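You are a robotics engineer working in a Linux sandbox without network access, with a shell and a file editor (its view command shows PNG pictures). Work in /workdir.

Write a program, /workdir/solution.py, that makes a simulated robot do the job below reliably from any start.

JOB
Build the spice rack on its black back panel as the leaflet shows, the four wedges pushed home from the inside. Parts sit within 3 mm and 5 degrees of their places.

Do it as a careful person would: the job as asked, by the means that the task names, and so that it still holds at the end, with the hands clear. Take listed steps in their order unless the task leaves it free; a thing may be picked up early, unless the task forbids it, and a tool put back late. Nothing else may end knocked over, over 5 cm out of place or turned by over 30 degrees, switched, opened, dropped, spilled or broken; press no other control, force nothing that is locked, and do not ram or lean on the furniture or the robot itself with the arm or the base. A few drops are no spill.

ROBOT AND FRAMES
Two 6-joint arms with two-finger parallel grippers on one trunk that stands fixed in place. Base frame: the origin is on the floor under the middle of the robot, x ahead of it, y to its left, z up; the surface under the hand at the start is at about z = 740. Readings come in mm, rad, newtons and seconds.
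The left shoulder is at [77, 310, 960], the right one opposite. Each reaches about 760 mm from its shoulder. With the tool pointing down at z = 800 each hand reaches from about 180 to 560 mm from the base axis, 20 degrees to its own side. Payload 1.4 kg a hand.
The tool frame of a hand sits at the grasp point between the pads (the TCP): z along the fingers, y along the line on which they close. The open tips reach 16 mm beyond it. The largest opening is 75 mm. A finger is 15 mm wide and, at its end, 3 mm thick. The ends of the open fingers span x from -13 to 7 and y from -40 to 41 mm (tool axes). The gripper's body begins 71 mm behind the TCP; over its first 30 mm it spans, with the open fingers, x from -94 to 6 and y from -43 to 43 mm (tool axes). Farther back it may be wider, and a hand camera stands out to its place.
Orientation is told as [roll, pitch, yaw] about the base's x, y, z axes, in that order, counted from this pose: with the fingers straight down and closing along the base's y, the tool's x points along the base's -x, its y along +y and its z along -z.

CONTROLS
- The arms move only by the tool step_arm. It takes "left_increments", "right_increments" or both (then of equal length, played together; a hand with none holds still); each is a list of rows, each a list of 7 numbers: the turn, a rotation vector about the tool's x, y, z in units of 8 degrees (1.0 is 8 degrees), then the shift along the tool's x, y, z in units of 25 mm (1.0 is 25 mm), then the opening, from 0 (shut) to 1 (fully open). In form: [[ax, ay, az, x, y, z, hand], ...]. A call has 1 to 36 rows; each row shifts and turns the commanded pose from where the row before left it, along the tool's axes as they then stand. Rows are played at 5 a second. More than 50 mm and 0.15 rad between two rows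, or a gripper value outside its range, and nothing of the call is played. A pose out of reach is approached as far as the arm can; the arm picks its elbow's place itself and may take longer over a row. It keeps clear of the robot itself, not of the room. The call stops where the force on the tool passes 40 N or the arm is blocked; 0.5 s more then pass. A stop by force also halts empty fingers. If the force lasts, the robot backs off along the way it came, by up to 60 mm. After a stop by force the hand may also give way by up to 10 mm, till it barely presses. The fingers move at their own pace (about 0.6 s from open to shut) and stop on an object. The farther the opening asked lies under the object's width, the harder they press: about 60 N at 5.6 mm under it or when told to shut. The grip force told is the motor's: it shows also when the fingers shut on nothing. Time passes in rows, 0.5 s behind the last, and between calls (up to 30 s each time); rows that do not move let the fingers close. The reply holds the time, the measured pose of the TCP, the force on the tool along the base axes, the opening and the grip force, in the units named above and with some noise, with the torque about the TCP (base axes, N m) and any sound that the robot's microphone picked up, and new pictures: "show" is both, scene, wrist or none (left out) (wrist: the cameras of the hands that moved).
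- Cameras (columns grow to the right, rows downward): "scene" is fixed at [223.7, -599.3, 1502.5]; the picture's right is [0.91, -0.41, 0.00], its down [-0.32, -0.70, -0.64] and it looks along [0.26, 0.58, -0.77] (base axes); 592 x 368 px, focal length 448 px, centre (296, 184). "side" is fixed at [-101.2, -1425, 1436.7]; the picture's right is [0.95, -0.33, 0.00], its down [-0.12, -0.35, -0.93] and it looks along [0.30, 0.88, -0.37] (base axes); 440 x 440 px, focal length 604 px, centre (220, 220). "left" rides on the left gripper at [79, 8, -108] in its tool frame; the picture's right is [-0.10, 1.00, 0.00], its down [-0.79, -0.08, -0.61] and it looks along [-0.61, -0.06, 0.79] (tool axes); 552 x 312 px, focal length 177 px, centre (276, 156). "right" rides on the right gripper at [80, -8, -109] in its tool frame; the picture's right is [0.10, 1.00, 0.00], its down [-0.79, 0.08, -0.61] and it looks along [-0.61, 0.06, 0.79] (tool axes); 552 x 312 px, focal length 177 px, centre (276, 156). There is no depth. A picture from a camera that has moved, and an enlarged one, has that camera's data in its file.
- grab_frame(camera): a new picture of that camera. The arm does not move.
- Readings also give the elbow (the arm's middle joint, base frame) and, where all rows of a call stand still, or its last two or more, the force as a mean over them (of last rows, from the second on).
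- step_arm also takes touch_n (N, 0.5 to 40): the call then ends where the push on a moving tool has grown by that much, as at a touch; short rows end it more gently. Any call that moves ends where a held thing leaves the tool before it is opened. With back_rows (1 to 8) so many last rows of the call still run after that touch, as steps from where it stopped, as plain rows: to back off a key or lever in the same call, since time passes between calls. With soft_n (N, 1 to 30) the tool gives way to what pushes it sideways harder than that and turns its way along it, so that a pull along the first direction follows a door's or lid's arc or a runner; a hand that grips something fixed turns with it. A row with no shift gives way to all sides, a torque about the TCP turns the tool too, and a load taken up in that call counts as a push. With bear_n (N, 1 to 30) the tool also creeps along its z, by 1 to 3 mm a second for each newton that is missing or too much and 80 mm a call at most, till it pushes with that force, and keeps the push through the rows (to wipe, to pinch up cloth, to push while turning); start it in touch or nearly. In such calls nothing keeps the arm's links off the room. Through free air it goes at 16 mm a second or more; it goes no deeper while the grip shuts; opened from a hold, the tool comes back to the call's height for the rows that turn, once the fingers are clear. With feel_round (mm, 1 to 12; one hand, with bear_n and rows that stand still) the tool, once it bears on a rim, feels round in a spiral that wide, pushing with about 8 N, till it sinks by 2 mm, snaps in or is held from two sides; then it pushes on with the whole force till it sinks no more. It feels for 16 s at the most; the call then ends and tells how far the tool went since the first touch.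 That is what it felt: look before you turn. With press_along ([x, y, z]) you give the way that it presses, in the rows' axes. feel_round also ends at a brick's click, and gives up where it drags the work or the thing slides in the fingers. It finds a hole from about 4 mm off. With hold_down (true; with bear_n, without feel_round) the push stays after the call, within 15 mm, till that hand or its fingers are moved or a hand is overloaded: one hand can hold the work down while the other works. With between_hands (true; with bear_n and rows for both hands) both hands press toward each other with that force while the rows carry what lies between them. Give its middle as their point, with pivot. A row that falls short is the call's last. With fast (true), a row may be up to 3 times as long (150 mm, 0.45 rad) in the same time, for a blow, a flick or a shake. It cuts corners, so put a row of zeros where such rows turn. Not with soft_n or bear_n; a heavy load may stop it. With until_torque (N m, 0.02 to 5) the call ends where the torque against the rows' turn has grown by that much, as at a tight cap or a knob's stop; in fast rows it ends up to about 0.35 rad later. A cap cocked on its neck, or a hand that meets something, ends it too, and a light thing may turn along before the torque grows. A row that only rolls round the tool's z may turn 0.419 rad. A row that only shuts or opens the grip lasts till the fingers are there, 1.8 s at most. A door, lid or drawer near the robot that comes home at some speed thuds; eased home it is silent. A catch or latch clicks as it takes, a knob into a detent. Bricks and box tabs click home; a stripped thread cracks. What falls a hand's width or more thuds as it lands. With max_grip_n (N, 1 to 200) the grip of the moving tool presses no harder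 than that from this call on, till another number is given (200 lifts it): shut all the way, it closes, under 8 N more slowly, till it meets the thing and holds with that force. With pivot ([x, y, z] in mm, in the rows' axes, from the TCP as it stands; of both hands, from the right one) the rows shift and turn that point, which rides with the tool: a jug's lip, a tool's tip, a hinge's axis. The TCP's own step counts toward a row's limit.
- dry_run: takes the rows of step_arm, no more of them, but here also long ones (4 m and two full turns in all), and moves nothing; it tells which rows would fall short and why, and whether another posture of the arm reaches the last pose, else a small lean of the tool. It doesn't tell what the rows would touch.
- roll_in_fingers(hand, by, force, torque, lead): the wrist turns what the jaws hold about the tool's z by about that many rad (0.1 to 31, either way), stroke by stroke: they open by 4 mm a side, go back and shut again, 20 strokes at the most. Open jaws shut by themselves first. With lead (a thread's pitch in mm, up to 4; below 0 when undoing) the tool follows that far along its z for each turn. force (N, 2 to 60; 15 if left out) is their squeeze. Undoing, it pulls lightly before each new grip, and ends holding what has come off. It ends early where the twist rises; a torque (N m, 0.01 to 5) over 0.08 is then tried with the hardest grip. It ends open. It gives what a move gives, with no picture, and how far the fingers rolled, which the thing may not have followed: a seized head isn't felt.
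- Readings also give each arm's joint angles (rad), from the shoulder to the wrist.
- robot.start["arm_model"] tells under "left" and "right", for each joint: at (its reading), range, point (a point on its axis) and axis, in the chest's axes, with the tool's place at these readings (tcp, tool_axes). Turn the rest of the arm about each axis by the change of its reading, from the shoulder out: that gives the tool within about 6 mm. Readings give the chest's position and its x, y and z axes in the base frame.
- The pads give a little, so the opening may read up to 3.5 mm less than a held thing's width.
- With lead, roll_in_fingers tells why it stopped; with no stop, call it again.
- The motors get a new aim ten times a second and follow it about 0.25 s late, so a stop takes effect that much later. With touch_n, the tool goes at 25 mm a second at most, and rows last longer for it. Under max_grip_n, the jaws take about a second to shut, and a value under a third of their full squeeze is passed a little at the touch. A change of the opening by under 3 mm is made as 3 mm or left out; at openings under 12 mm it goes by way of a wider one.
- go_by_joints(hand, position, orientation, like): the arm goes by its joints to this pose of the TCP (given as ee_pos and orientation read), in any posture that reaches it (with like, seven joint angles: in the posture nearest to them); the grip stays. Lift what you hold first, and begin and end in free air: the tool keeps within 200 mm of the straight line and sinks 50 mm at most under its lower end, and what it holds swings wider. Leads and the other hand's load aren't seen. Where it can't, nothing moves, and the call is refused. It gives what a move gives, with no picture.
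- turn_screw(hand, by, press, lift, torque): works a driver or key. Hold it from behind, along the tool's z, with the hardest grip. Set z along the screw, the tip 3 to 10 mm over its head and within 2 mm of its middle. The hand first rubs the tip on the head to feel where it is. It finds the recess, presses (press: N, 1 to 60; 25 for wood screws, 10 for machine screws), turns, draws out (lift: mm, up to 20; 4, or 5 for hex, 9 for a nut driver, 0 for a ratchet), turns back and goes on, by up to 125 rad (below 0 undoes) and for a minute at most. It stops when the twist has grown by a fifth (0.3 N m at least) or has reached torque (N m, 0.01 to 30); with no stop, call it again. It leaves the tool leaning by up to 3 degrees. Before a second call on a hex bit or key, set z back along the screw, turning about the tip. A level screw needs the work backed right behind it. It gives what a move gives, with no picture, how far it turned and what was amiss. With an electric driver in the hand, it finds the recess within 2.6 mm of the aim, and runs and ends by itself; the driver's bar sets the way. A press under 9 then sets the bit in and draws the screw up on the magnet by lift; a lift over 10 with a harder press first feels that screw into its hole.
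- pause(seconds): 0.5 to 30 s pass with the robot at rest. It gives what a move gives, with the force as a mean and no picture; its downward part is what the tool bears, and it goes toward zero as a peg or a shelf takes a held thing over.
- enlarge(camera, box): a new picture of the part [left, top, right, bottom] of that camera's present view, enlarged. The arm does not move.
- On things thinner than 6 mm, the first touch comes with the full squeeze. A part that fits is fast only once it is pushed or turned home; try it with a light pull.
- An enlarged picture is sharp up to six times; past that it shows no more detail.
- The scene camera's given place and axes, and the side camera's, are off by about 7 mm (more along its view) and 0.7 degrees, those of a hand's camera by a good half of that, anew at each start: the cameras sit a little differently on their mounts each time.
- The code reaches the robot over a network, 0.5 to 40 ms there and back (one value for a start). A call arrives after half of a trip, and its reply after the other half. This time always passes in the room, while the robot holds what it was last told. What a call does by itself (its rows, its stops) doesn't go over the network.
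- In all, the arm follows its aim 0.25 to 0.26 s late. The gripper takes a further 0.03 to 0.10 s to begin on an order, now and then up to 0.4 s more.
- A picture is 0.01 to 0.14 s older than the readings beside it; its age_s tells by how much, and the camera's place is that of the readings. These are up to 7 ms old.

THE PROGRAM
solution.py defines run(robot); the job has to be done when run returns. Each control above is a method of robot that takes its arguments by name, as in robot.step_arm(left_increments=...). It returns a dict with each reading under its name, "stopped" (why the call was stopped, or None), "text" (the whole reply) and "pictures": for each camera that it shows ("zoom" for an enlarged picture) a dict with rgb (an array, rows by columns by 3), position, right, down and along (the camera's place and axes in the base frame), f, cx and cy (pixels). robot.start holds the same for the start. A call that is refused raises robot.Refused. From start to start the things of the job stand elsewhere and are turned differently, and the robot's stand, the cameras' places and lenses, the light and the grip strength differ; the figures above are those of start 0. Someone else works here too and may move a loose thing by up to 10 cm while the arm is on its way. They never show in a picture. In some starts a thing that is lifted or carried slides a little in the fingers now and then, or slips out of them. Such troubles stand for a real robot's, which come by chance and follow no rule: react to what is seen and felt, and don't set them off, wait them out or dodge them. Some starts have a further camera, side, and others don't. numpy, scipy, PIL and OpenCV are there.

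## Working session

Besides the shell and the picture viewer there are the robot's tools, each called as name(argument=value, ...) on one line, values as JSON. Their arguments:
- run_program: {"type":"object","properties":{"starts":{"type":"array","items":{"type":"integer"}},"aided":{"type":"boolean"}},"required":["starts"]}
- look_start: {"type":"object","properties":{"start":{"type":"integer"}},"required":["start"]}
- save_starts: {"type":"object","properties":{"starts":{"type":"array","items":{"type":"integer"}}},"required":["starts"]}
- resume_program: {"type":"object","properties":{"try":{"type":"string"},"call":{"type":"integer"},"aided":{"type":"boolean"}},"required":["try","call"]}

Start 0 reads:
time_s: 0.0
left_ee_pos: [271.1, 450.9, 997.2]
left_orientation: [0.01, 0.004, 0.005]
left_ft_force: [-0.1, 0.4, 0.2]
left_ft_torque: [0.0, 0.0, 0.01]
left_width: 75.1
left_gripper_force: 0.0
left_joint angles: [-0.531, 0.093, 0.0, 1.662, 1.386, 1.581, -0.525]
left_elbow: [98.0, 321.9, 1223.0]
right_ee_pos: [305.4, -134.9, 985.5]
right_orientation: [0.007, -0.002, 0.004]
right_ft_force: [-1.1, -0.1, -0.8]
right_ft_torque: [0.0, -0.02, -0.01]
right_width: 75.1
right_gripper_force: 0.0
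right_joint angles: [0.517, 0.23, 0.0, 1.546, 1.361, 1.566, 0.511]
right_elbow: [129.8, -260.0, 1216.9]
chest position: [-0.0, 0.0, 959.8]
chest axes: [[1.0, -0.0002, 0.0], [0.0002, 1.0, 0.0], [0.0, 0.0, 1.0]]
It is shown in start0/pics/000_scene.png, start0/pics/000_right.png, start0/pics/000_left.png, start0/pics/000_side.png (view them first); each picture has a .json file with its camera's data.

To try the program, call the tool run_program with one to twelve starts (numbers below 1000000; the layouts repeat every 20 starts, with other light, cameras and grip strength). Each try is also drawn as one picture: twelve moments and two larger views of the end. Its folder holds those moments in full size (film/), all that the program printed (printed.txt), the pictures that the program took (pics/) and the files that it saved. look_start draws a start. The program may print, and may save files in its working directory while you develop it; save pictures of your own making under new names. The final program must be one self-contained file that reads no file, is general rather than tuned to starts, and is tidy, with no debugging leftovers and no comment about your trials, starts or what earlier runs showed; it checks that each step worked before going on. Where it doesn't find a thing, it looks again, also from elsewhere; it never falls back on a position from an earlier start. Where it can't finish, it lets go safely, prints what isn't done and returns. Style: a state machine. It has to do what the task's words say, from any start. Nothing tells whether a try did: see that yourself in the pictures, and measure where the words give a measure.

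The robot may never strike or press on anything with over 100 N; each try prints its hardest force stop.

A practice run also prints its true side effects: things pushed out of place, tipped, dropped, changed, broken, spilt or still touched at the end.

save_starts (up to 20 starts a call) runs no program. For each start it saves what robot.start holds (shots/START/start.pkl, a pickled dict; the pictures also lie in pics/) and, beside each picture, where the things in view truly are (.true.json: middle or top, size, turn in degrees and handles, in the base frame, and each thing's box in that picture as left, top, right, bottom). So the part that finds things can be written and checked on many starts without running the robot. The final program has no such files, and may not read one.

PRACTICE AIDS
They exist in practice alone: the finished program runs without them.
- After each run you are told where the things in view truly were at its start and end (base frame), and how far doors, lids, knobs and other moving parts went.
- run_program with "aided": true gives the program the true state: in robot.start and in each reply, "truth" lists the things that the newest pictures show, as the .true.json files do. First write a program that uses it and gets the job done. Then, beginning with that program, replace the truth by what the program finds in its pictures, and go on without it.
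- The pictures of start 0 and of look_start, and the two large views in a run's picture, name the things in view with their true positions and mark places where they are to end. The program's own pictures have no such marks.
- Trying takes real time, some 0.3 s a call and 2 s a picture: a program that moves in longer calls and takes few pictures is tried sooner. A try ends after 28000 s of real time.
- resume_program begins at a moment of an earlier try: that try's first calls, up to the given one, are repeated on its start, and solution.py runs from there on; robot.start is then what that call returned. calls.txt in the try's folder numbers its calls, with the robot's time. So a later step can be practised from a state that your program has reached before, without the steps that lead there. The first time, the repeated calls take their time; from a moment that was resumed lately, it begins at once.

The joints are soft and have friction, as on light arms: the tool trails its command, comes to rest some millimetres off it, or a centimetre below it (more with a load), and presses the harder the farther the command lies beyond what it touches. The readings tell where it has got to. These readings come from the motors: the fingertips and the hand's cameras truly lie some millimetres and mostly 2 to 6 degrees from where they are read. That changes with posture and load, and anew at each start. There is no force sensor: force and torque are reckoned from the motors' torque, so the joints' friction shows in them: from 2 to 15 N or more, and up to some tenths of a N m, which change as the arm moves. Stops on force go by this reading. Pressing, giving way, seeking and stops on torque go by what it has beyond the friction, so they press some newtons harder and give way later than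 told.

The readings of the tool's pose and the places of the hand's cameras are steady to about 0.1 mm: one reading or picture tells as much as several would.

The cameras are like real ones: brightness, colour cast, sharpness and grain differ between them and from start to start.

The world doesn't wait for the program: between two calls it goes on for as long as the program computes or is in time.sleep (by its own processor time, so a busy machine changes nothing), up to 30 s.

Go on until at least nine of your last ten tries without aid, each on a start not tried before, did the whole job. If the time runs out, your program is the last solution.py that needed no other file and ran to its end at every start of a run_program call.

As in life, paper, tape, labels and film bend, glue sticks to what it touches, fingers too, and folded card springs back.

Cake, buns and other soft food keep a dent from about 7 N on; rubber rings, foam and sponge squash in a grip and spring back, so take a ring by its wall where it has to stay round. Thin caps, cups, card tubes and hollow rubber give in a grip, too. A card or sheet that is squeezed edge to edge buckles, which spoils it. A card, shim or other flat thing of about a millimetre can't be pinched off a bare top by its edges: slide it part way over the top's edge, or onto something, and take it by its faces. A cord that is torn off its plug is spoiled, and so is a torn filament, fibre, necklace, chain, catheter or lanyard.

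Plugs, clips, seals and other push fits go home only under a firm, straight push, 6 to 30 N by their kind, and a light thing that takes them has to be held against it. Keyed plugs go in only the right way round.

```bash
cd /workdir; ls -laR . | head -50; cat start0/pics/*.json; nproc; free -g; python3 -V
```

```text
.:
total 16
drwxr-xr-x  4 agent agent 4096 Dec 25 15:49 .
drwxr-xr-x 22 root  root  4096 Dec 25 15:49 ..
drwxr-xr-x  2 agent agent 4096 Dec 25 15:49 pics
drwxr-xr-x  3 agent agent 4096 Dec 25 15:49 start0

./pics:
total 8
drwxr-xr-x 2 agent agent 4096 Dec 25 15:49 .
drwxr-xr-x 4 agent agent 4096 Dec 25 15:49 ..

./start0:
total 12
drwxr-xr-x 3 agent agent 4096 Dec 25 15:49 .
drwxr-xr-x 4 agent agent 4096 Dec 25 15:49 ..
drwxr-xr-x 2 agent agent 4096 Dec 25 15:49 pics

./start0/pics:
total 1208
drwxr-xr-x 2 agent agent   4096 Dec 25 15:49 .
drwxr-xr-x 3 agent agent   4096 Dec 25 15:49 ..
-rw-r--r-- 1 agent agent    196 Jan  1  1970 000_left.json
-rw-r--r-- 1 agent agent 286818 Jan  1  1970 000_left.png
-rw-r--r-- 1 agent agent    197 Jan  1  1970 000_right.json
-rw-r--r-- 1 agent agent 261988 Jan  1  1970 000_right.png
-rw-r--r-- 1 agent agent    195 Jan  1  1970 000_scene.json
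-rw-r--r-- 1 agent agent 341984 Jan  1  1970 000_scene.png
-rw-r--r-- 1 agent agent    199 Jan  1  1970 000_side.json
-rw-r--r-- 1 agent agent 315266 Jan  1  1970 000_side.png
{"position": [192.2, 457.0, 1106.0], "right": [0.094, 0.9956, 0.0081], "down": [0.7887, -0.0794, 0.6096], "along": [0.6075, -0.0509, -0.7926], "f": 176.7, "cx": 276.0, "cy": 156.0, "age_s": 0.036}{"position": [225.4, -144.0, 1094.8], "right": [-0.1002, 0.9949, 0.0061], "down": [0.7853, 0.0754, 0.6144], "along": [0.6109, 0.0663, -0.7889], "f": 176.7, "cx": 276.0, "cy": 156.0, "age_s": 0.024}{"position": [223.7, -599.3, 1502.5], "right": [0.9121, -0.41, 0.0], "down": [-0.3159, -0.7026, -0.6377], "along": [0.2615, 0.5816, -0.7703], "f": 447.5, "cx": 296.0, "cy": 184.0, "age_s": 0.116}{"position": [-101.2, -1425.0, 1436.7], "right": [0.9452, -0.3264, 0.0], "down": [-0.1196, -0.3463, -0.9305], "along": [0.3037, 0.8795, -0.3664], "f": 604.4, "cx": 220.0, "cy": 220.0, "age_s": 0.061}2
               total        used        free      shared  buff/cache   available
Mem:               3           0           3           0           0           3
Swap:              0           0           0
Python 3.13.15
```

View /workdir/start0/pics/000_scene.png

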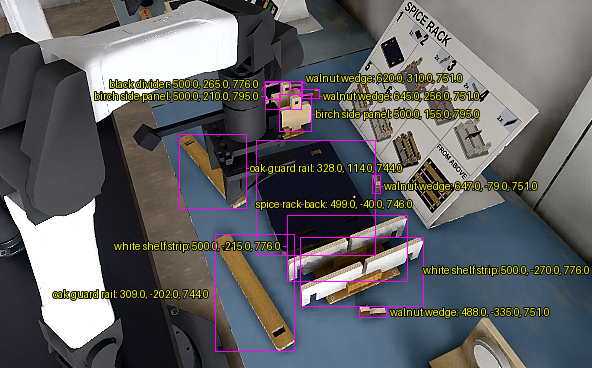

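View /workdir/start0/pics/000_right.png

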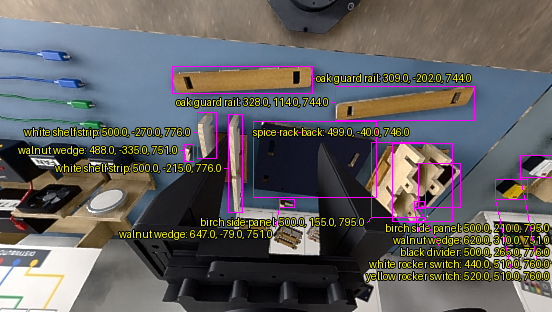

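View /workdir/start0/pics/000_left.png

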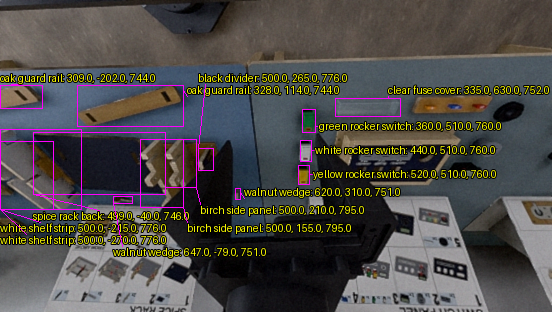

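View /workdir/start0/pics/000_side.png

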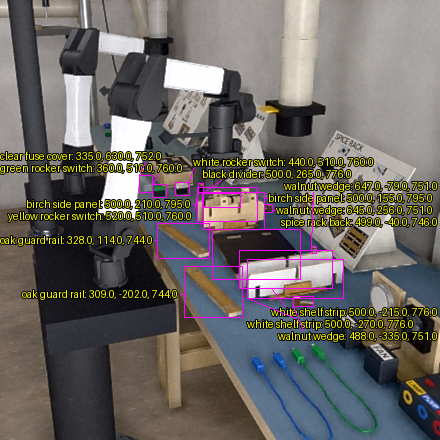

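save_starts(starts=[0,1,2,3,4,5,6,7,8,9,10,11,12,13,14,15,16,17,18,19])

```text
shots/0: start.pkl, pics/000_scene.true.json, pics/000_right.true.json, pics/000_left.true.json, pics/000_side.true.json
shots/1: start.pkl, pics/000_scene.true.json, pics/000_right.true.json, pics/000_left.true.json, pics/000_side.true.json
shots/2: start.pkl, pics/000_scene.true.json, pics/000_right.true.json, pics/000_left.true.json, pics/000_side.true.json
shots/3: start.pkl, pics/000_scene.true.json, pics/000_right.true.json, pics/000_left.true.json, pics/000_side.true.json
shots/4: start.pkl, pics/000_scene.true.json, pics/000_right.true.json, pics/000_left.true.json, pics/000_side.true.json
shots/5: start.pkl, pics/000_scene.true.json, pics/000_right.true.json, pics/000_left.true.json, pics/000_side.true.json
shots/6: start.pkl, pics/000_scene.true.json, pics/000_right.true.json, pics/000_left.true.json, pics/000_side.true.json
shots/7: start.pkl, pics/000_scene.true.json, pics/000_right.true.json, pics/000_left.true.json, pics/000_side.true.json
shots/8: start.pkl, pics/000_scene.true.json, pics/000_right.true.json, pics/000_left.true.json, pics/000_side.true.json
shots/9: start.pkl, pics/000_scene.true.json, pics/000_right.true.json, pics/000_left.true.json, pics/000_side.true.json
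shots/10: start.pkl, pics/000_scene.true.json, pics/000_right.true.json, pics/000_left.true.json, pics/000_side.true.json
shots/11: start.pkl, pics/000_scene.true.json, pics/000_right.true.json, pics/000_left.true.json, pics/000_side.true.json
shots/12: start.pkl, pics/000_scene.true.json, pics/000_right.true.json, pics/000_left.true.json, pics/000_side.true.json
shots/13: start.pkl, pics/000_scene.true.json, pics/000_right.true.json, pics/000_left.true.json, pics/000_side.true.json
shots/14: start.pkl, pics/000_scene.true.json, pics/000_right.true.json, pics/000_left.true.json, pics/000_side.true.json
shots/15: start.pkl, pics/000_scene.true.json, pics/000_right.true.json, pics/000_left.true.json, pics/000_side.true.json
shots/16: start.pkl, pics/000_scene.true.json, pics/000_right.true.json, pics/000_left.true.json, pics/000_side.true.json
shots/17: start.pkl, pics/000_scene.true.json, pics/000_right.true.json, pics/000_left.true.json, pics/000_side.true.json
shots/18: start.pkl, pics/000_scene.true.json, pics/000_right.true.json, pics/000_left.true.json, pics/000_side.true.json
shots/19: start.pkl, pics/000_scene.true.json, pics/000_right.true.json, pics/000_left.true.json, pics/000_side.true.json
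```

```bash
cd /workdir; ls shots/0 shots/0/pics; cat shots/0/pics/000_scene.true.json; echo; python3 -c "
import pickle
d=pickle.load(open('shots/0/start.pkl','rb'))
for k,v in d.items():
    if k=='pictures':
        for c,p in v.items(): print(c,{a:(b.shape if a=='rgb' else b) for a,b in p.items()})
    else: print(k,repr(v))
"; pip list 2>/dev/null
```

```text
shots/0:
pics
start.pkl

shots/0/pics:
000_left.json
000_left.png
000_left.true.json
000_right.json
000_right.png
000_right.true.json
000_scene.json
000_scene.png
000_scene.true.json
000_side.json
000_side.png
000_side.true.json
{"time_s": 0.0, "things": [{"name": "spice rack back", "centre": [499.0, -40.0, 746.0], "size": [260.0, 200.0, 12.0], "yaw": -95.0, "tilt": 0, "foot_top_z": [740.0, 752.0], "box": [256, 140, 375, 255]}, {"name": "birch side panel", "centre": [500.0, 210.0, 795.0], "size": [190.0, 12.0, 98.0], "yaw": 0.0, "tilt": 0, "foot_top_z": [746.0, 844.0], "box": [265, 81, 301, 109]}, {"name": "white shelf strip", "centre": [500.0, -215.0, 776.0], "size": [244.0, 9.0, 60.0], "yaw": 0.0, "tilt": 0, "foot_top_z": [746.0, 806.0], "box": [287, 215, 407, 281]}, {"name": "oak guard rail", "centre": [328.0, 114.0, 744.0], "size": [254.0, 34.0, 9.0], "yaw": 103.0, "tilt": 0, "foot_top_z": [740.0, 749.0], "box": [179, 134, 246, 208]}, {"name": "walnut wedge", "centre": [645.0, 256.0, 751.0], "size": [46.0, 9.0, 22.0], "yaw": 160.0, "tilt": 0, "foot_top_z": [740.0, 762.0], "box": [302, 89, 319, 98]}, {"name": "walnut wedge", "centre": [620.0, 310.0, 751.0], "size": [46.0, 9.0, 22.0], "yaw": -15.0, "tilt": 0, "foot_top_z": [740.0, 762.0], "box": [289, 81, 302, 89]}, {"name": "birch side panel", "centre": [500.0, 155.0, 795.0], "size": [190.0, 12.0, 98.0], "yaw": 0.0, "tilt": 0, "foot_top_z": [746.0, 844.0],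 "box": [279, 94, 311, 131]}, {"name": "white shelf strip", "centre": [500.0, -270.0, 776.0], "size": [244.0, 9.0, 60.0], "yaw": 0.0, "tilt": 0, "foot_top_z": [746.0, 806.0], "box": [300, 237, 423, 306]}, {"name": "oak guard rail", "centre": [309.0, -202.0, 744.0], "size": [254.0, 34.0, 9.0], "yaw": -82.0, "tilt": 0, "foot_top_z": [740.0, 749.0], "box": [215, 234, 294, 351]}, {"name": "walnut wedge", "centre": [488.0, -335.0, 751.0], "size": [46.0, 9.0, 22.0], "yaw": -18.0, "tilt": 0, "foot_top_z": [740.0, 762.0], "box": [359, 306, 386, 317]}, {"name": "walnut wedge", "centre": [647.0, -79.0, 751.0], "size": [46.0, 9.0, 22.0], "yaw": 67.0, "tilt": 0, "foot_top_z": [740.0, 762.0], "box": [372, 175, 380, 193]}, {"name": "black divider", "centre": [500.0, 265.0, 776.0], "size": [122.0, 9.0, 60.0], "yaw": 0.0, "tilt": 0, "foot_top_z": [746.0, 806.0], "box": [265, 82, 280, 99]}, {"name": "green rocker switch", "centre": [360.0, 510.0, 760.0], "size": [25.0, 44.0, 40.0], "yaw": -90.0, "tilt": 0, "foot_top_z": [740.0, 779.0]}, {"name": "white rocker switch", "centre": [440.0, 510.0, 760.0], "size": [25.0, 44.0, 40.0], "yaw": -90.0, "tilt": 0, "foot_top_z": [740.0, 779.0]}, {"name": "clear fuse cover", "centre": [335.0, 630.0, 752.0], "size": [118.0, 28.0, 25.0], "yaw": -90.0, "tilt": 0, "foot_top_z": [740.0, 765.0]}, {"name": "yellow rocker switch", "centre": [520.0, 510.0, 760.0], "size": [25.0, 44.0, 40.0], "yaw": -90.0, "tilt": 0, "foot_top_z": [740.0, 779.0]}]}
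stopped None
text 'time_s: 0.0\nleft_ee_pos: [271.1, 450.9, 997.2]\nleft_orientation: [0.01, 0.004, 0.005]\nleft_ft_force: [-0.1, 0.4, 0.2]\nleft_ft_torque: [0.0, 0.0, 0.01]\nleft_width: 75.1\nleft_gripper_force: 0.0\nleft_joint angles: [-0.531, 0.093, 0.0, 1.662, 1.386, 1.581, -0.525]\nleft_elbow: [98.0, 321.9, 1223.0]\nright_ee_pos: [305.4, -134.9, 985.5]\nright_orientation: [0.007, -0.002, 0.004]\nright_ft_force: [-1.1, -0.1, -0.8]\nright_ft_torque: [0.0, -0.02, -0.01]\nright_width: 75.1\nright_gripper_force: 0.0\nright_joint angles: [0.517, 0.23, 0.0, 1.546, 1.361, 1.566, 0.511]\nright_elbow: [129.8, -260.0, 1216.9]\nchest position: [-0.0, 0.0, 959.8]\nchest axes: [[1.0, -0.0002, 0.0], [0.0002, 1.0, 0.0], [0.0, 0.0, 1.0]]'
time_s 0.0
left_ee_pos [271.1, 450.9, 997.2]
left_orientation [0.01, 0.004, 0.005]
left_ft_force [-0.1, 0.4, 0.2]
left_ft_torque [0.0, 0.0, 0.01]
left_width 75.1
left_gripper_force 0.0
left_joint angles [-0.531, 0.093, 0.0, 1.662, 1.386, 1.581, -0.525]
left_elbow [98.0, 321.9, 1223.0]
right_ee_pos [305.4, -134.9, 985.5]
right_orientation [0.007, -0.002, 0.004]
right_ft_force [-1.1, -0.1, -0.8]
right_ft_torque [0.0, -0.02, -0.01]
right_width 75.1
right_gripper_force 0.0
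right_joint angles [0.517, 0.23, 0.0, 1.546, 1.361, 1.566, 0.511]
right_elbow [129.8, -260.0, 1216.9]
chest position [-0.0, 0.0, 959.8]
chest axes [[1.0, -0.0002, 0.0], [0.0002, 1.0, 0.0], [0.0, 0.0, 1.0]]
scene {'position': array([ 223.7, -599.3, 1502.5]), 'right': array([ 0.9121, -0.41  ,  0.    ]), 'down': array([-0.3159, -0.7026, -0.6377]), 'along': array([ 0.2615,  0.5816, -0.7703]), 'f': 447.5, 'cx': 296.0, 'cy': 184.0, 'age_s': 0.116, 'rgb': (368, 592, 3)}
right {'position': array([ 225.4, -144. , 1094.8]), 'right': array([-0.1002,  0.9949,  0.0061]), 'down': array([0.7853, 0.0754, 0.6144]), 'along': array([ 0.6109,  0.0663, -0.7889]), 'f': 176.7, 'cx': 276.0, 'cy': 156.0, 'age_s': 0.024, 'rgb': (312, 552, 3)}
left {'position': array([ 192.2,  457. , 1106. ]), 'right': array([0.094 , 0.9956, 0.0081]), 'down': array([ 0.7887, -0.0794,  0.6096]), 'along': array([ 0.6075, -0.0509, -0.7926]), 'f': 176.7, 'cx': 276.0, 'cy': 156.0, 'age_s': 0.036, 'rgb': (312, 552, 3)}
side {'position': array([ -101.2, -1425. ,  1436.7]), 'right': array([ 0.9452, -0.3264,  0.    ]), 'down': array([-0.1196, -0.3463, -0.9305]), 'along': array([ 0.3037,  0.8795, -0.3664]), 'f': 604.4, 'cx': 220.0, 'cy': 220.0, 'age_s': 0.061, 'rgb': (440, 440, 3)}
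arm_model {'left': {'at': [-0.52988, 0.0918, 0.0, 1.66155, 1.38632, 1.58092, -0.52482], 'range': [[-2.58309, 3.01942], [-1.53589, 2.05949], [0.0, 0.0], [0.03491, 3.05433], [-1.53589, 1.53589], [0.03491, 3.10669], [-2.05949, 2.05949]], 'point': [[60.0, 300.0, -40.9], [77.3, 310.1, 0.0], [77.3, 310.1, 0.0], [98.1, 322.3, 262.9], [315.4, 449.6, 277.4], [349.6, 469.6, 203.5], [315.4, 450.0, 168.2]], 'axis': [[0.0, 0.0, -1.0], [-0.5054, 0.8629, 0.0], [0.0, 0.0, 0.0], [-0.5054, 0.8629, 0.0], [-0.5054, 0.8629, 0.0], [0.8629, 0.5054, 0.002], [0.0033, -0.0097, 0.9999]], 'slides': [False, False, False, False, False, False, False], 'tcp': [271.0, 451.1, 37.3], 'tool_axes': [[-1.0, -0.0051, 0.0033], [-0.005, 0.9999, 0.0097], [-0.0033, 0.0097, -0.9999]]}, 'right': {'at': [0.51609, 0.22986, 0.0, 1.54566, 1.36118, 1.56486, 0.51191], 'range': [[-2.58309, 3.01942], [-1.53589, 2.05949], [0.0, 0.0], [0.03491, 3.05433], [-1.53589, 1.53589], [0.03491, 3.10669], [-2.05949, 2.05949]], 'point': [[60.0, -300.0, -40.9], [77.4, -290.1, 0.0], [77.4, -290.1, 0.0], [129.7, -260.4, 257.1], [349.0, -136.0, 266.0], [383.6, -116.4, 192.2], [349.3, -135.6, 156.7]], 'axis': [[0.0, 0.0, 1.0], [-0.4935, 0.8698, 0.0], [0.0, 0.0, 0.0], [-0.4935, 0.8698, 0.0], [-0.4935, 0.8698, 0.0], [-0.8698, -0.4935, -0.0049], [0.0013, 0.0076, -1.0]], 'slides': [False, False, False, False, False, False, False], 'tcp': [305.5, -134.8, 25.6], 'tool_axes': [[-1.0, -0.0042, -0.0013], [-0.0042, 1.0, 0.0076], [0.0013, 0.0076, -1.0]]}}
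```

```bash
cd /workdir; python3 -c "
import json,glob
for s in range(20):
    th={}
    for f in sorted(glob.glob(f'shots/{s}/pics/*.true.json')):
        for t in json.load(open(f))['things']:
            th[(t['name'],tuple(t['centre']))]=t
    print('---',s)
    for k,t in sorted(th.items()):
        if any(w in t['name'] for w in ['spice','birch','shelf strip','oak guard','wedge','divider']):
            print('  ',t['name'],t['centre'],t['size'],t['yaw'],t['tilt'], {k:v for k,v in t.items() if k not in ('name','centre','size','yaw','tilt','box','foot_top_z')})
    print('   other:',[t['name'] for k,t in sorted(th.items()) if not any(w in t['name'] for w in ['spice','birch','shelf strip','oak guard','wedge','divider'])])
" | cut -c1-250
python3 -c "
import cv2,scipy,numpy,PIL;print(cv2.__version__,scipy.__version__,numpy.__version__,PIL.__version__)
import matplotlib"; which gcc g++ cc; python3 -c "import mujoco"; python3 -c "import torch"; python3 -c "import numba"; python3 -c "import sklearn"
```

```text
--- 0
   birch side panel [500.0, 155.0, 795.0] [190.0, 12.0, 98.0] 0.0 0 {}
   birch side panel [500.0, 210.0, 795.0] [190.0, 12.0, 98.0] 0.0 0 {}
   black divider [500.0, 265.0, 776.0] [122.0, 9.0, 60.0] 0.0 0 {}
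   oak guard rail [309.0, -202.0, 744.0] [254.0, 34.0, 9.0] -82.0 0 {}
   oak guard rail [328.0, 114.0, 744.0] [254.0, 34.0, 9.0] 103.0 0 {}
   spice rack back [499.0, -40.0, 746.0] [260.0, 200.0, 12.0] -95.0 0 {}
   walnut wedge [488.0, -335.0, 751.0] [46.0, 9.0, 22.0] -18.0 0 {}
   walnut wedge [620.0, 310.0, 751.0] [46.0, 9.0, 22.0] -15.0 0 {}
   walnut wedge [645.0, 256.0, 751.0] [46.0, 9.0, 22.0] 160.0 0 {}
   walnut wedge [647.0, -79.0, 751.0] [46.0, 9.0, 22.0] 67.0 0 {}
   white shelf strip [500.0, -270.0, 776.0] [244.0, 9.0, 60.0] 0.0 0 {}
   white shelf strip [500.0, -215.0, 776.0] [244.0, 9.0, 60.0] 0.0 0 {}
   other: ['clear fuse cover', 'green rocker switch', 'white rocker switch', 'yellow rocker switch']
--- 1
   birch side panel [500.0, 105.0, 795.0] [190.0, 12.0, 98.0] 0.0 0 {}
   birch side panel [500.0, 160.0, 795.0] [190.0, 12.0, 98.0] 0.0 0 {}
   black divider [500.0, 215.0, 776.0] [122.0, 9.0, 60.0] 0.0 0 {}
   oak guard rail [296.0, 80.0, 744.0] [254.0, 34.0, 9.0] -89.0 0 {}
   oak guard rail [320.0, -203.0, 744.0] [254.0, 34.0, 9.0] -79.0 0 {}
   spice rack back [518.0, -74.0, 746.0] [260.0, 200.0, 12.0] -112.0 0 {}
   walnut wedge [341.0, -378.0, 751.0] [46.0, 9.0, 22.0] -169.0 0 {}
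   walnut wedge [373.0, 225.0, 751.0] [46.0, 9.0, 22.0] -143.0 0 {}
   walnut wedge [438.0, -394.0, 751.0] [46.0, 9.0, 22.0] -154.0 0 {}
   walnut wedge [695.0, 181.0, 751.0] [46.0, 9.0, 22.0] -15.0 0 {}
   white shelf strip [500.0, -320.0, 776.0] [244.0, 9.0, 60.0] 0.0 0 {}
   white shelf strip [500.0, -265.0, 776.0] [244.0, 9.0, 60.0] 0.0 0 {}
   other: ['blue plug', 'blue plug', 'green plug', 'green plug']
--- 2
   birch side panel [500.0, 155.0, 795.0] [190.0, 12.0, 98.0] 0.0 0 {}
   birch side panel [500.0, 210.0, 795.0] [190.0, 12.0, 98.0] 0.0 0 {}
   black divider [500.0, 265.0, 776.0] [122.0, 9.0, 60.0] 0.0 0 {}
   oak guard rail [318.0, -216.0, 744.0] [254.0, 34.0, 9.0] 86.0 0 {}
   oak guard rail [321.0, 122.0, 744.0] [254.0, 34.0, 9.0] -104.0 0 {}
   spice rack back [530.0, -10.0, 746.0] [260.0, 200.0, 12.0] 93.0 0 {}
   walnut wedge [303.0, -388.0, 751.0] [46.0, 9.0, 22.0] -104.0 0 {}
   walnut wedge [384.0, 324.0, 751.0] [46.0, 9.0, 22.0] 114.0 0 {}
   walnut wedge [385.0, -374.0, 751.0] [46.0, 9.0, 22.0] 50.0 0 {}
   walnut wedge [667.0, 199.0, 751.0] [46.0, 9.0, 22.0] -18.0 0 {}
   white shelf strip [500.0, -270.0, 776.0] [244.0, 9.0, 60.0] 0.0 0 {}
   white shelf strip [500.0, -215.0, 776.0] [244.0, 9.0, 60.0] 0.0 0 {}
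   other: ['clear fuse cover', 'green rocker switch', 'white rocker switch', 'yellow rocker switch']
--- 3
   birch side panel [450.0, 155.0, 795.0] [190.0, 12.0, 98.0] 0.0 0 {}
   birch side panel [450.0, 210.0, 795.0] [190.0, 12.0, 98.0] 0.0 0 {}
   black divider [450.0, 265.0, 776.0] [122.0, 9.0, 60.0] 0.0 0 {}
   oak guard rail [275.0, -205.0, 744.0] [254.0, 34.0, 9.0] -84.0 0 {}
   oak guard rail [278.0, 142.0, 744.0] [254.0, 34.0, 9.0] -87.0 0 {}
   spice rack back [462.0, -14.0, 746.0] [260.0, 200.0, 12.0] -91.0 0 {}
   walnut wedge [289.0, 347.0, 751.0] [46.0, 9.0, 22.0] 77.0 0 {}
   walnut wedge [452.0, -393.0, 751.0] [46.0, 9.0, 22.0] -31.0 0 {}
   walnut wedge [581.0, -181.0, 751.0] [46.0, 9.0, 22.0] -6.0 0 {}
   walnut wedge [591.0, 291.0, 751.0] [46.0, 9.0, 22.0] -119.0 0 {}
   white shelf strip [450.0, -270.0, 776.0] [244.0, 9.0, 60.0] 0.0 0 {}
   white shelf strip [450.0, -215.0, 776.0] [244.0, 9.0, 60.0] 0.0 0 {}
   other: ['clear fuse cover', 'green rocker switch', 'white rocker switch', 'yellow rocker switch']
--- 4
   birch side panel [500.0, 155.0, 795.0] [190.0, 12.0, 98.0] 0.0 0 {}
   birch side panel [500.0, 210.0, 795.0] [190.0, 12.0, 98.0] 0.0 0 {}
   black divider [500.0, 265.0, 776.0] [122.0, 9.0, 60.0] 0.0 0 {}
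   oak guard rail [312.0, 116.0, 744.0] [254.0, 34.0, 9.0] -102.0 0 {}
   oak guard rail [341.0, -267.0, 744.0] [254.0, 34.0, 9.0] 91.0 0 {}
   spice rack back [526.0, -18.0, 746.0] [260.0, 200.0, 12.0] -86.0 0 {}
   walnut wedge [391.0, 4.0, 751.0] [46.0, 9.0, 22.0] -93.0 0 {}
   walnut wedge [530.0, 345.0, 751.0] [46.0, 9.0, 22.0] -93.0 0 {}
   walnut wedge [639.0, -181.0, 751.0] [46.0, 9.0, 22.0] 172.0 0 {}
   walnut wedge [659.0, 339.0, 751.0] [46.0, 9.0, 22.0] 7.0 0 {}
   white shelf strip [500.0, -270.0, 776.0] [244.0, 9.0, 60.0] 0.0 0 {}
   white shelf strip [500.0, -215.0, 776.0] [244.0, 9.0, 60.0] 0.0 0 {}
   other: ['blue plug', 'blue plug', 'green plug', 'green rocker switch']
--- 5
   birch side panel [500.0, 155.0, 795.0] [190.0, 12.0, 98.0] 0.0 0 {}
   birch side panel [500.0, 210.0, 795.0] [190.0, 12.0, 98.0] 0.0 0 {}
   black divider [500.0, 265.0, 776.0] [122.0, 9.0, 60.0] 0.0 0 {}
   oak guard rail [297.0, 85.0, 744.0] [254.0, 34.0, 9.0] 79.0 0 {}
   oak guard rail [300.0, -285.0, 744.0] [254.0, 34.0, 9.0] -104.0 0 {}
   spice rack back [491.0, -22.0, 746.0] [260.0, 200.0, 12.0] 96.0 0 {}
   walnut wedge [512.0, -328.0, 751.0] [46.0, 9.0, 22.0] -145.0 0 {}
   walnut wedge [635.0, -60.0, 751.0] [46.0, 9.0, 22.0] 114.0 0 {}
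   walnut wedge [681.0, 360.0, 751.0] [46.0, 9.0, 22.0] 63.0 0 {}
   walnut wedge [708.0, 268.0, 751.0] [46.0, 9.0, 22.0] 7.0 0 {}
   white shelf strip [500.0, -270.0, 776.0] [244.0, 9.0, 60.0] 0.0 0 {}
   white shelf strip [500.0, -215.0, 776.0] [244.0, 9.0, 60.0] 0.0 0 {}
   other: ['blue plug', 'green rocker switch', 'white rocker switch', 'yellow rocker switch']
--- 6
   birch side panel [450.0, 155.0, 795.0] [190.0, 12.0, 98.0] 0.0 0 {}
   birch side panel [450.0, 210.0, 795.0] [190.0, 12.0, 98.0] 0.0 0 {}
   black divider [450.0, 265.0, 776.0] [122.0, 9.0, 60.0] 0.0 0 {}
   oak guard rail [276.0, -249.0, 744.0] [254.0, 34.0, 9.0] 87.0 0 {}
   oak guard rail [277.0, 123.0, 744.0] [254.0, 34.0, 9.0] -84.0 0 {}
   spice rack back [454.0, -25.0, 746.0] [260.0, 200.0, 12.0] -99.0 0 {}
   walnut wedge [293.0, -71.0, 751.0] [46.0, 9.0, 22.0] 73.0 0 {}
   walnut wedge [477.0, 328.0, 751.0] [46.0, 9.0, 22.0] -9.0 0 {}
   walnut wedge [564.0, -381.0, 751.0] [46.0, 9.0, 22.0] 108.0 0 {}
   walnut wedge [567.0, 324.0, 751.0] [46.0, 9.0, 22.0] 72.0 0 {}
   white shelf strip [450.0, -270.0, 776.0] [244.0, 9.0, 60.0] 0.0 0 {}
   white shelf strip [450.0, -215.0, 776.0] [244.0, 9.0, 60.0] 0.0 0 {}
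   other: ['green rocker switch', 'leaflet', 'white rocker switch', 'yellow rocker switch']
--- 7
   birch side panel [500.0, 155.0, 795.0] [190.0, 12.0, 98.0] 0.0 0 {}
   birch side panel [500.0, 210.0, 795.0] [190.0, 12.0, 98.0] 0.0 0 {}
   black divider [500.0, 265.0, 776.0] [122.0, 9.0, 60.0] 0.0 0 {}
   oak guard rail [324.0, -38.0, 744.0] [254.0, 34.0, 9.0] 67.0 0 {}
   oak guard rail [610.0, 311.0, 744.0] [254.0, 34.0, 9.0] 177.0 0 {}
   spice rack back [528.0, -33.0, 746.0] [260.0, 200.0, 12.0] -101.0 0 {}
   walnut wedge [367.0, 252.0, 751.0] [46.0, 9.0, 22.0] -81.0 0 {}
   walnut wedge [475.0, -367.0, 751.0] [46.0, 9.0, 22.0] 4.0 0 {}
   walnut wedge [511.0, -424.0, 751.0] [46.0, 9.0, 22.0] -64.0 0 {}
   walnut wedge [539.0, 368.0, 751.0] [46.0, 9.0, 22.0] -155.0 0 {}
   white shelf strip [500.0, -270.0, 776.0] [244.0, 9.0, 60.0] 0.0 0 {}
   white shelf strip [500.0, -215.0, 776.0] [244.0, 9.0, 60.0] 0.0 0 {}
   other: ['clear fuse cover', 'green rocker switch', 'white rocker switch', 'yellow rocker switch']
--- 8
   birch side panel [500.0, 155.0, 795.0] [190.0, 12.0, 98.0] 0.0 0 {}
   birch side panel [500.0, 210.0, 795.0] [190.0, 12.0, 98.0] 0.0 0 {}
   black divider [500.0, 265.0, 776.0] [122.0, 9.0, 60.0] 0.0 0 {}
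   oak guard rail [299.0, -182.0, 744.0] [254.0, 34.0, 9.0] -88.0 0 {}
   oak guard rail [362.0, 146.0, 744.0] [254.0, 34.0, 9.0] -88.0 0 {}
   spice rack back [519.0, -20.0, 746.0] [260.0, 200.0, 12.0] -87.0 0 {}
   walnut wedge [297.0, 280.0, 751.0] [46.0, 9.0, 22.0] -127.0 0 {}
   walnut wedge [482.0, -427.0, 751.0] [46.0, 9.0, 22.0] 142.0 0 {}
   walnut wedge [502.0, -362.0, 751.0] [46.0, 9.0, 22.0] -11.0 0 {}
   walnut wedge [657.0, 348.0, 751.0] [46.0, 9.0, 22.0] 94.0 0 {}
   white shelf strip [500.0, -270.0, 776.0] [244.0, 9.0, 60.0] 0.0 0 {}
   white shelf strip [500.0, -215.0, 776.0] [244.0, 9.0, 60.0] 0.0 0 {}
   other: ['green rocker switch']
--- 9
   birch side panel [500.0, 155.0, 795.0] [190.0, 12.0, 98.0] 0.0 0 {}
   birch side panel [500.0, 210.0, 795.0] [190.0, 12.0, 98.0] 0.0 0 {}
   black divider [500.0, 265.0, 776.0] [122.0, 9.0, 60.0] 0.0 0 {}
   oak guard rail [331.0, 78.0, 744.0] [254.0, 34.0, 9.0] -82.0 0 {}
   oak guard rail [334.0, -193.0, 744.0] [254.0, 34.0, 9.0] -85.0 0 {}
   spice rack back [524.0, -26.0, 746.0] [260.0, 200.0, 12.0] -91.0 0 {}
   walnut wedge [408.0, 336.0, 751.0] [46.0, 9.0, 22.0] -141.0 0 {}
   walnut wedge [440.0, -343.0, 751.0] [46.0, 9.0, 22.0] 156.0 0 {}
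   walnut wedge [616.0, -366.0, 751.0] [46.0, 9.0, 22.0] 86.0 0 {}
   walnut wedge [675.0, 216.0, 751.0] [46.0, 9.0, 22.0] -42.0 0 {}
   white shelf strip [500.0, -270.0, 776.0] [244.0, 9.0, 60.0] 0.0 0 {}
   white shelf strip [500.0, -215.0, 776.0] [244.0, 9.0, 60.0] 0.0 0 {}
   other: ['blue plug', 'blue plug', 'green plug', 'green plug']
--- 10
   birch side panel [400.0, 155.0, 795.0] [190.0, 12.0, 98.0] 0.0 0 {}
   birch side panel [400.0, 210.0, 795.0] [190.0, 12.0, 98.0] 0.0 0 {}
   black divider [400.0, 265.0, 776.0] [122.0, 9.0, 60.0] 0.0 0 {}
   oak guard rail [218.0, -194.0, 744.0] [254.0, 34.0, 9.0] -96.0 0 {}
   oak guard rail [226.0, 82.0, 744.0] [254.0, 34.0, 9.0] -95.0 0 {}
   spice rack back [382.0, -19.0, 746.0] [260.0, 200.0, 12.0] -89.0 0 {}
   walnut wedge [210.0, 279.0, 751.0] [46.0, 9.0, 22.0] 101.0 0 {}
   walnut wedge [317.0, -353.0, 751.0] [46.0, 9.0, 22.0] 88.0 0 {}
   walnut wedge [501.0, 310.0, 751.0] [46.0, 9.0, 22.0] -164.0 0 {}
   walnut wedge [519.0, -359.0, 751.0] [46.0, 9.0, 22.0] -128.0 0 {}
   white shelf strip [400.0, -270.0, 776.0] [244.0, 9.0, 60.0] 0.0 0 {}
   white shelf strip [400.0, -215.0, 776.0] [244.0, 9.0, 60.0] 0.0 0 {}
   other: ['green plug', 'green plug', 'leaflet', 'white rocker switch']
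--- 11
   birch side panel [500.0, 105.0, 795.0] [190.0, 12.0, 98.0] 0.0 0 {}
   birch side panel [500.0, 160.0, 795.0] [190.0, 12.0, 98.0] 0.0 0 {}
   black divider [500.0, 215.0, 776.0] [122.0, 9.0, 60.0] 0.0 0 {}
   oak guard rail [306.0, -230.0, 744.0] [254.0, 34.0, 9.0] -95.0 0 {}
   oak guard rail [317.0, 42.0, 744.0] [254.0, 34.0, 9.0] 101.0 0 {}
   spice rack back [539.0, -89.0, 746.0] [260.0, 200.0, 12.0] -88.0 0 {}
   walnut wedge [337.0, 268.0, 751.0] [46.0, 9.0, 22.0] 64.0 0 {}
   walnut wedge [443.0, 277.0, 751.0] [46.0, 9.0, 22.0] 47.0 0 {}
   walnut wedge [461.0, -393.0, 751.0] [46.0, 9.0, 22.0] 119.0 0 {}
   walnut wedge [581.0, -406.0, 751.0] [46.0, 9.0, 22.0] 99.0 0 {}
   white shelf strip [500.0, -320.0, 776.0] [244.0, 9.0, 60.0] 0.0 0 {}
   white shelf strip [500.0, -265.0, 776.0] [244.0, 9.0, 60.0] 0.0 0 {}
   other: ['blue plug', 'blue plug', 'green plug', 'green plug']
--- 12
   birch side panel [500.0, 155.0, 795.0] [190.0, 12.0, 98.0] 0.0 0 {}
   birch side panel [500.0, 210.0, 795.0] [190.0, 12.0, 98.0] 0.0 0 {}
   black divider [500.0, 265.0, 776.0] [122.0, 9.0, 60.0] 0.0 0 {}
   oak guard rail [319.0, -214.0, 744.0] [254.0, 34.0, 9.0] -79.0 0 {}
   oak guard rail [329.0, 101.0, 744.0] [254.0, 34.0, 9.0] -93.0 0 {}
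   spice rack back [505.0, -33.0, 746.0] [260.0, 200.0, 12.0] -80.0 0 {}
   walnut wedge [396.0, -394.0, 751.0] [46.0, 9.0, 22.0] -58.0 0 {}
   walnut wedge [471.0, 355.0, 751.0] [46.0, 9.0, 22.0] -161.0 0 {}
   walnut wedge [518.0, -390.0, 751.0] [46.0, 9.0, 22.0] 108.0 0 {}
   walnut wedge [597.0, 260.0, 751.0] [46.0, 9.0, 22.0] -40.0 0 {}
   white shelf strip [500.0, -270.0, 776.0] [244.0, 9.0, 60.0] 0.0 0 {}
   white shelf strip [500.0, -215.0, 776.0] [244.0, 9.0, 60.0] 0.0 0 {}
   other: ['leaflet']
--- 13
   birch side panel [500.0, 155.0, 795.0] [190.0, 12.0, 98.0] 0.0 0 {}
   birch side panel [500.0, 210.0, 795.0] [190.0, 12.0, 98.0] 0.0 0 {}
   black divider [500.0, 265.0, 776.0] [122.0, 9.0, 60.0] 0.0 0 {}
   oak guard rail [332.0, -284.0, 744.0] [254.0, 34.0, 9.0] 85.0 0 {}
   oak guard rail [335.0, 208.0, 744.0] [254.0, 34.0, 9.0] -99.0 0 {}
   spice rack back [542.0, -24.0, 746.0] [260.0, 200.0, 12.0] -93.0 0 {}
   walnut wedge [382.0, -117.0, 751.0] [46.0, 9.0, 22.0] 147.0 0 {}
   walnut wedge [437.0, -329.0, 751.0] [46.0, 9.0, 22.0] -19.0 0 {}
   walnut wedge [505.0, 336.0, 751.0] [46.0, 9.0, 22.0] 36.0 0 {}
   walnut wedge [671.0, 273.0, 751.0] [46.0, 9.0, 22.0] -49.0 0 {}
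   white shelf strip [500.0, -270.0, 776.0] [244.0, 9.0, 60.0] 0.0 0 {}
   white shelf strip [500.0, -215.0, 776.0] [244.0, 9.0, 60.0] 0.0 0 {}
   other: ['clear fuse cover', 'green rocker switch', 'white rocker switch', 'yellow rocker switch']
--- 14
   birch side panel [450.0, 155.0, 795.0] [190.0, 12.0, 98.0] 0.0 0 {}
   birch side panel [450.0, 210.0, 795.0] [190.0, 12.0, 98.0] 0.0 0 {}
   black divider [450.0, 265.0, 776.0] [122.0, 9.0, 60.0] 0.0 0 {}
   oak guard rail [260.0, -291.0, 744.0] [254.0, 34.0, 9.0] -84.0 0 {}
   oak guard rail [291.0, 88.0, 744.0] [254.0, 34.0, 9.0] 92.0 0 {}
   spice rack back [479.0, -37.0, 746.0] [260.0, 200.0, 12.0] -94.0 0 {}
   walnut wedge [270.0, -120.0, 751.0] [46.0, 9.0, 22.0] 42.0 0 {}
   walnut wedge [322.0, 354.0, 751.0] [46.0, 9.0, 22.0] 131.0 0 {}
   walnut wedge [344.0, -322.0, 751.0] [46.0, 9.0, 22.0] -32.0 0 {}
   walnut wedge [641.0, 319.0, 751.0] [46.0, 9.0, 22.0] 134.0 0 {}
   white shelf strip [450.0, -270.0, 776.0] [244.0, 9.0, 60.0] 0.0 0 {}
   white shelf strip [450.0, -215.0, 776.0] [244.0, 9.0, 60.0] 0.0 0 {}
   other: ['clear fuse cover', 'green rocker switch', 'white rocker switch', 'yellow rocker switch']
--- 15
   birch side panel [500.0, 155.0, 795.0] [190.0, 12.0, 98.0] 0.0 0 {}
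   birch side panel [500.0, 210.0, 795.0] [190.0, 12.0, 98.0] 0.0 0 {}
   black divider [500.0, 265.0, 776.0] [122.0, 9.0, 60.0] 0.0 0 {}
   oak guard rail [274.0, 209.0, 744.0] [254.0, 34.0, 9.0] -93.0 0 {}
   oak guard rail [345.0, -180.0, 744.0] [254.0, 34.0, 9.0] -90.0 0 {}
   spice rack back [510.0, -17.0, 746.0] [260.0, 200.0, 12.0] -105.0 0 {}
   walnut wedge [298.0, -239.0, 751.0] [46.0, 9.0, 22.0] 70.0 0 {}
   walnut wedge [354.0, 236.0, 751.0] [46.0, 9.0, 22.0] -6.0 0 {}
   walnut wedge [360.0, 186.0, 751.0] [46.0, 9.0, 22.0] -155.0 0 {}
   walnut wedge [584.0, -418.0, 751.0] [46.0, 9.0, 22.0] -37.0 0 {}
   white shelf strip [500.0, -270.0, 776.0] [244.0, 9.0, 60.0] 0.0 0 {}
   white shelf strip [500.0, -215.0, 776.0] [244.0, 9.0, 60.0] 0.0 0 {}
   other: ['green rocker switch', 'white rocker switch', 'yellow rocker switch']
--- 16
   birch side panel [500.0, 155.0, 795.0] [190.0, 12.0, 98.0] 0.0 0 {}
   birch side panel [500.0, 210.0, 795.0] [190.0, 12.0, 98.0] 0.0 0 {}
   black divider [500.0, 265.0, 776.0] [122.0, 9.0, 60.0] 0.0 0 {}
   oak guard rail [304.0, 103.0, 744.0] [254.0, 34.0, 9.0] -91.0 0 {}
   oak guard rail [332.0, -195.0, 744.0] [254.0, 34.0, 9.0] -96.0 0 {}
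   spice rack back [543.0, -26.0, 746.0] [260.0, 200.0, 12.0] -93.0 0 {}
   walnut wedge [333.0, 287.0, 751.0] [46.0, 9.0, 22.0] -86.0 0 {}
   walnut wedge [380.0, 252.0, 751.0] [46.0, 9.0, 22.0] -40.0 0 {}
   walnut wedge [452.0, -333.0, 751.0] [46.0, 9.0, 22.0] -70.0 0 {}
   walnut wedge [495.0, -410.0, 751.0] [46.0, 9.0, 22.0] 57.0 0 {}
   white shelf strip [500.0, -270.0, 776.0] [244.0, 9.0, 60.0] 0.0 0 {}
   white shelf strip [500.0, -215.0, 776.0] [244.0, 9.0, 60.0] 0.0 0 {}
   other: ['blue plug', 'blue plug', 'green plug']
--- 17
   birch side panel [450.0, 155.0, 795.0] [190.0, 12.0, 98.0] 0.0 0 {}
   birch side panel [450.0, 210.0, 795.0] [190.0, 12.0, 98.0] 0.0 0 {}
   black divider [450.0, 265.0, 776.0] [122.0, 9.0, 60.0] 0.0 0 {}
   oak guard rail [260.0, -169.0, 744.0] [254.0, 34.0, 9.0] -93.0 0 {}
   oak guard rail [278.0, 103.0, 744.0] [254.0, 34.0, 9.0] 73.0 0 {}
   spice rack back [489.0, -35.0, 746.0] [260.0, 200.0, 12.0] -88.0 0 {}
   walnut wedge [302.0, 356.0, 751.0] [46.0, 9.0, 22.0] 114.0 0 {}
   walnut wedge [385.0, -416.0, 751.0] [46.0, 9.0, 22.0] -109.0 0 {}
   walnut wedge [428.0, 334.0, 751.0] [46.0, 9.0, 22.0] 162.0 0 {}
   walnut wedge [477.0, -420.0, 751.0] [46.0, 9.0, 22.0] 70.0 0 {}
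   white shelf strip [450.0, -270.0, 776.0] [244.0, 9.0, 60.0] 0.0 0 {}
   white shelf strip [450.0, -215.0, 776.0] [244.0, 9.0, 60.0] 0.0 0 {}
   other: ['blue plug', 'blue plug', 'green plug', 'green plug']
--- 18
   birch side panel [500.0, 105.0, 795.0] [190.0, 12.0, 98.0] 0.0 0 {}
   birch side panel [500.0, 160.0, 795.0] [190.0, 12.0, 98.0] 0.0 0 {}
   black divider [500.0, 215.0, 776.0] [122.0, 9.0, 60.0] 0.0 0 {}
   oak guard rail [311.0, 48.0, 744.0] [254.0, 34.0, 9.0] -102.0 0 {}
   oak guard rail [321.0, -261.0, 744.0] [254.0, 34.0, 9.0] -92.0 0 {}
   spice rack back [509.0, -72.0, 746.0] [260.0, 200.0, 12.0] -91.0 0 {}
   walnut wedge [419.0, -420.0, 751.0] [46.0, 9.0, 22.0] -159.0 0 {}
   walnut wedge [426.0, -235.0, 751.0] [46.0, 9.0, 22.0] 166.0 0 {}
   walnut wedge [475.0, 281.0, 751.0] [46.0, 9.0, 22.0] -76.0 0 {}
   walnut wedge [678.0, 206.0, 751.0] [46.0, 9.0, 22.0] -8.0 0 {}
   white shelf strip [500.0, -320.0, 776.0] [244.0, 9.0, 60.0] 0.0 0 {}
   white shelf strip [500.0, -265.0, 776.0] [244.0, 9.0, 60.0] 0.0 0 {}
   other: ['clear fuse cover', 'green rocker switch', 'white rocker switch', 'yellow rocker switch']
--- 19
   birch side panel [500.0, 155.0, 795.0] [190.0, 12.0, 98.0] 0.0 0 {}
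   birch side panel [500.0, 210.0, 795.0] [190.0, 12.0, 98.0] 0.0 0 {}
   black divider [500.0, 265.0, 776.0] [122.0, 9.0, 60.0] 0.0 0 {}
   oak guard rail [323.0, -168.0, 744.0] [254.0, 34.0, 9.0] -92.0 0 {}
   oak guard rail [338.0, 120.0, 744.0] [254.0, 34.0, 9.0] 89.0 0 {}
   spice rack back [486.0, -11.0, 746.0] [260.0, 200.0, 12.0] -91.0 0 {}
   walnut wedge [345.0, 278.0, 751.0] [46.0, 9.0, 22.0] -7.0 0 {}
   walnut wedge [406.0, 323.0, 751.0] [46.0, 9.0, 22.0] -71.0 0 {}
   walnut wedge [472.0, -373.0, 751.0] [46.0, 9.0, 22.0] 100.0 0 {}
   walnut wedge [522.0, -355.0, 751.0] [46.0, 9.0, 22.0] -28.0 0 {}
   white shelf strip [500.0, -270.0, 776.0] [244.0, 9.0, 60.0] 0.0 0 {}
   white shelf strip [500.0, -215.0, 776.0] [244.0, 9.0, 60.0] 0.0 0 {}
   other: ['green rocker switch']
4.12.0 1.16.1 2.3.5 12.3.0Traceback (most recent call last):
  File "<string>", line 3, in <module>
    import matplotlib
ModuleNotFoundError: No module named 'matplotlib'
which: no gcc in (/usr/local/sbin:/usr/local/bin:/usr/sbin:/usr/bin:/sbin:/bin)
which: no g++ in (/usr/local/sbin:/usr/local/bin:/usr/sbin:/usr/bin:/sbin:/bin)
which: no cc in (/usr/local/sbin:/usr/local/bin:/usr/sbin:/usr/bin:/sbin:/bin)
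Traceback (most recent call last):
  File "<string>", line 1, in <module>
    import torch
ModuleNotFoundError: No module named 'torch'
Traceback (most recent call last):
  File "<string>", line 1, in <module>
    import numba
ModuleNotFoundError: No module named 'numba'
Traceback (most recent call last):
  File "<string>", line 1, in <module>
    import sklearn
ModuleNotFoundError: No module named 'sklearn'
```

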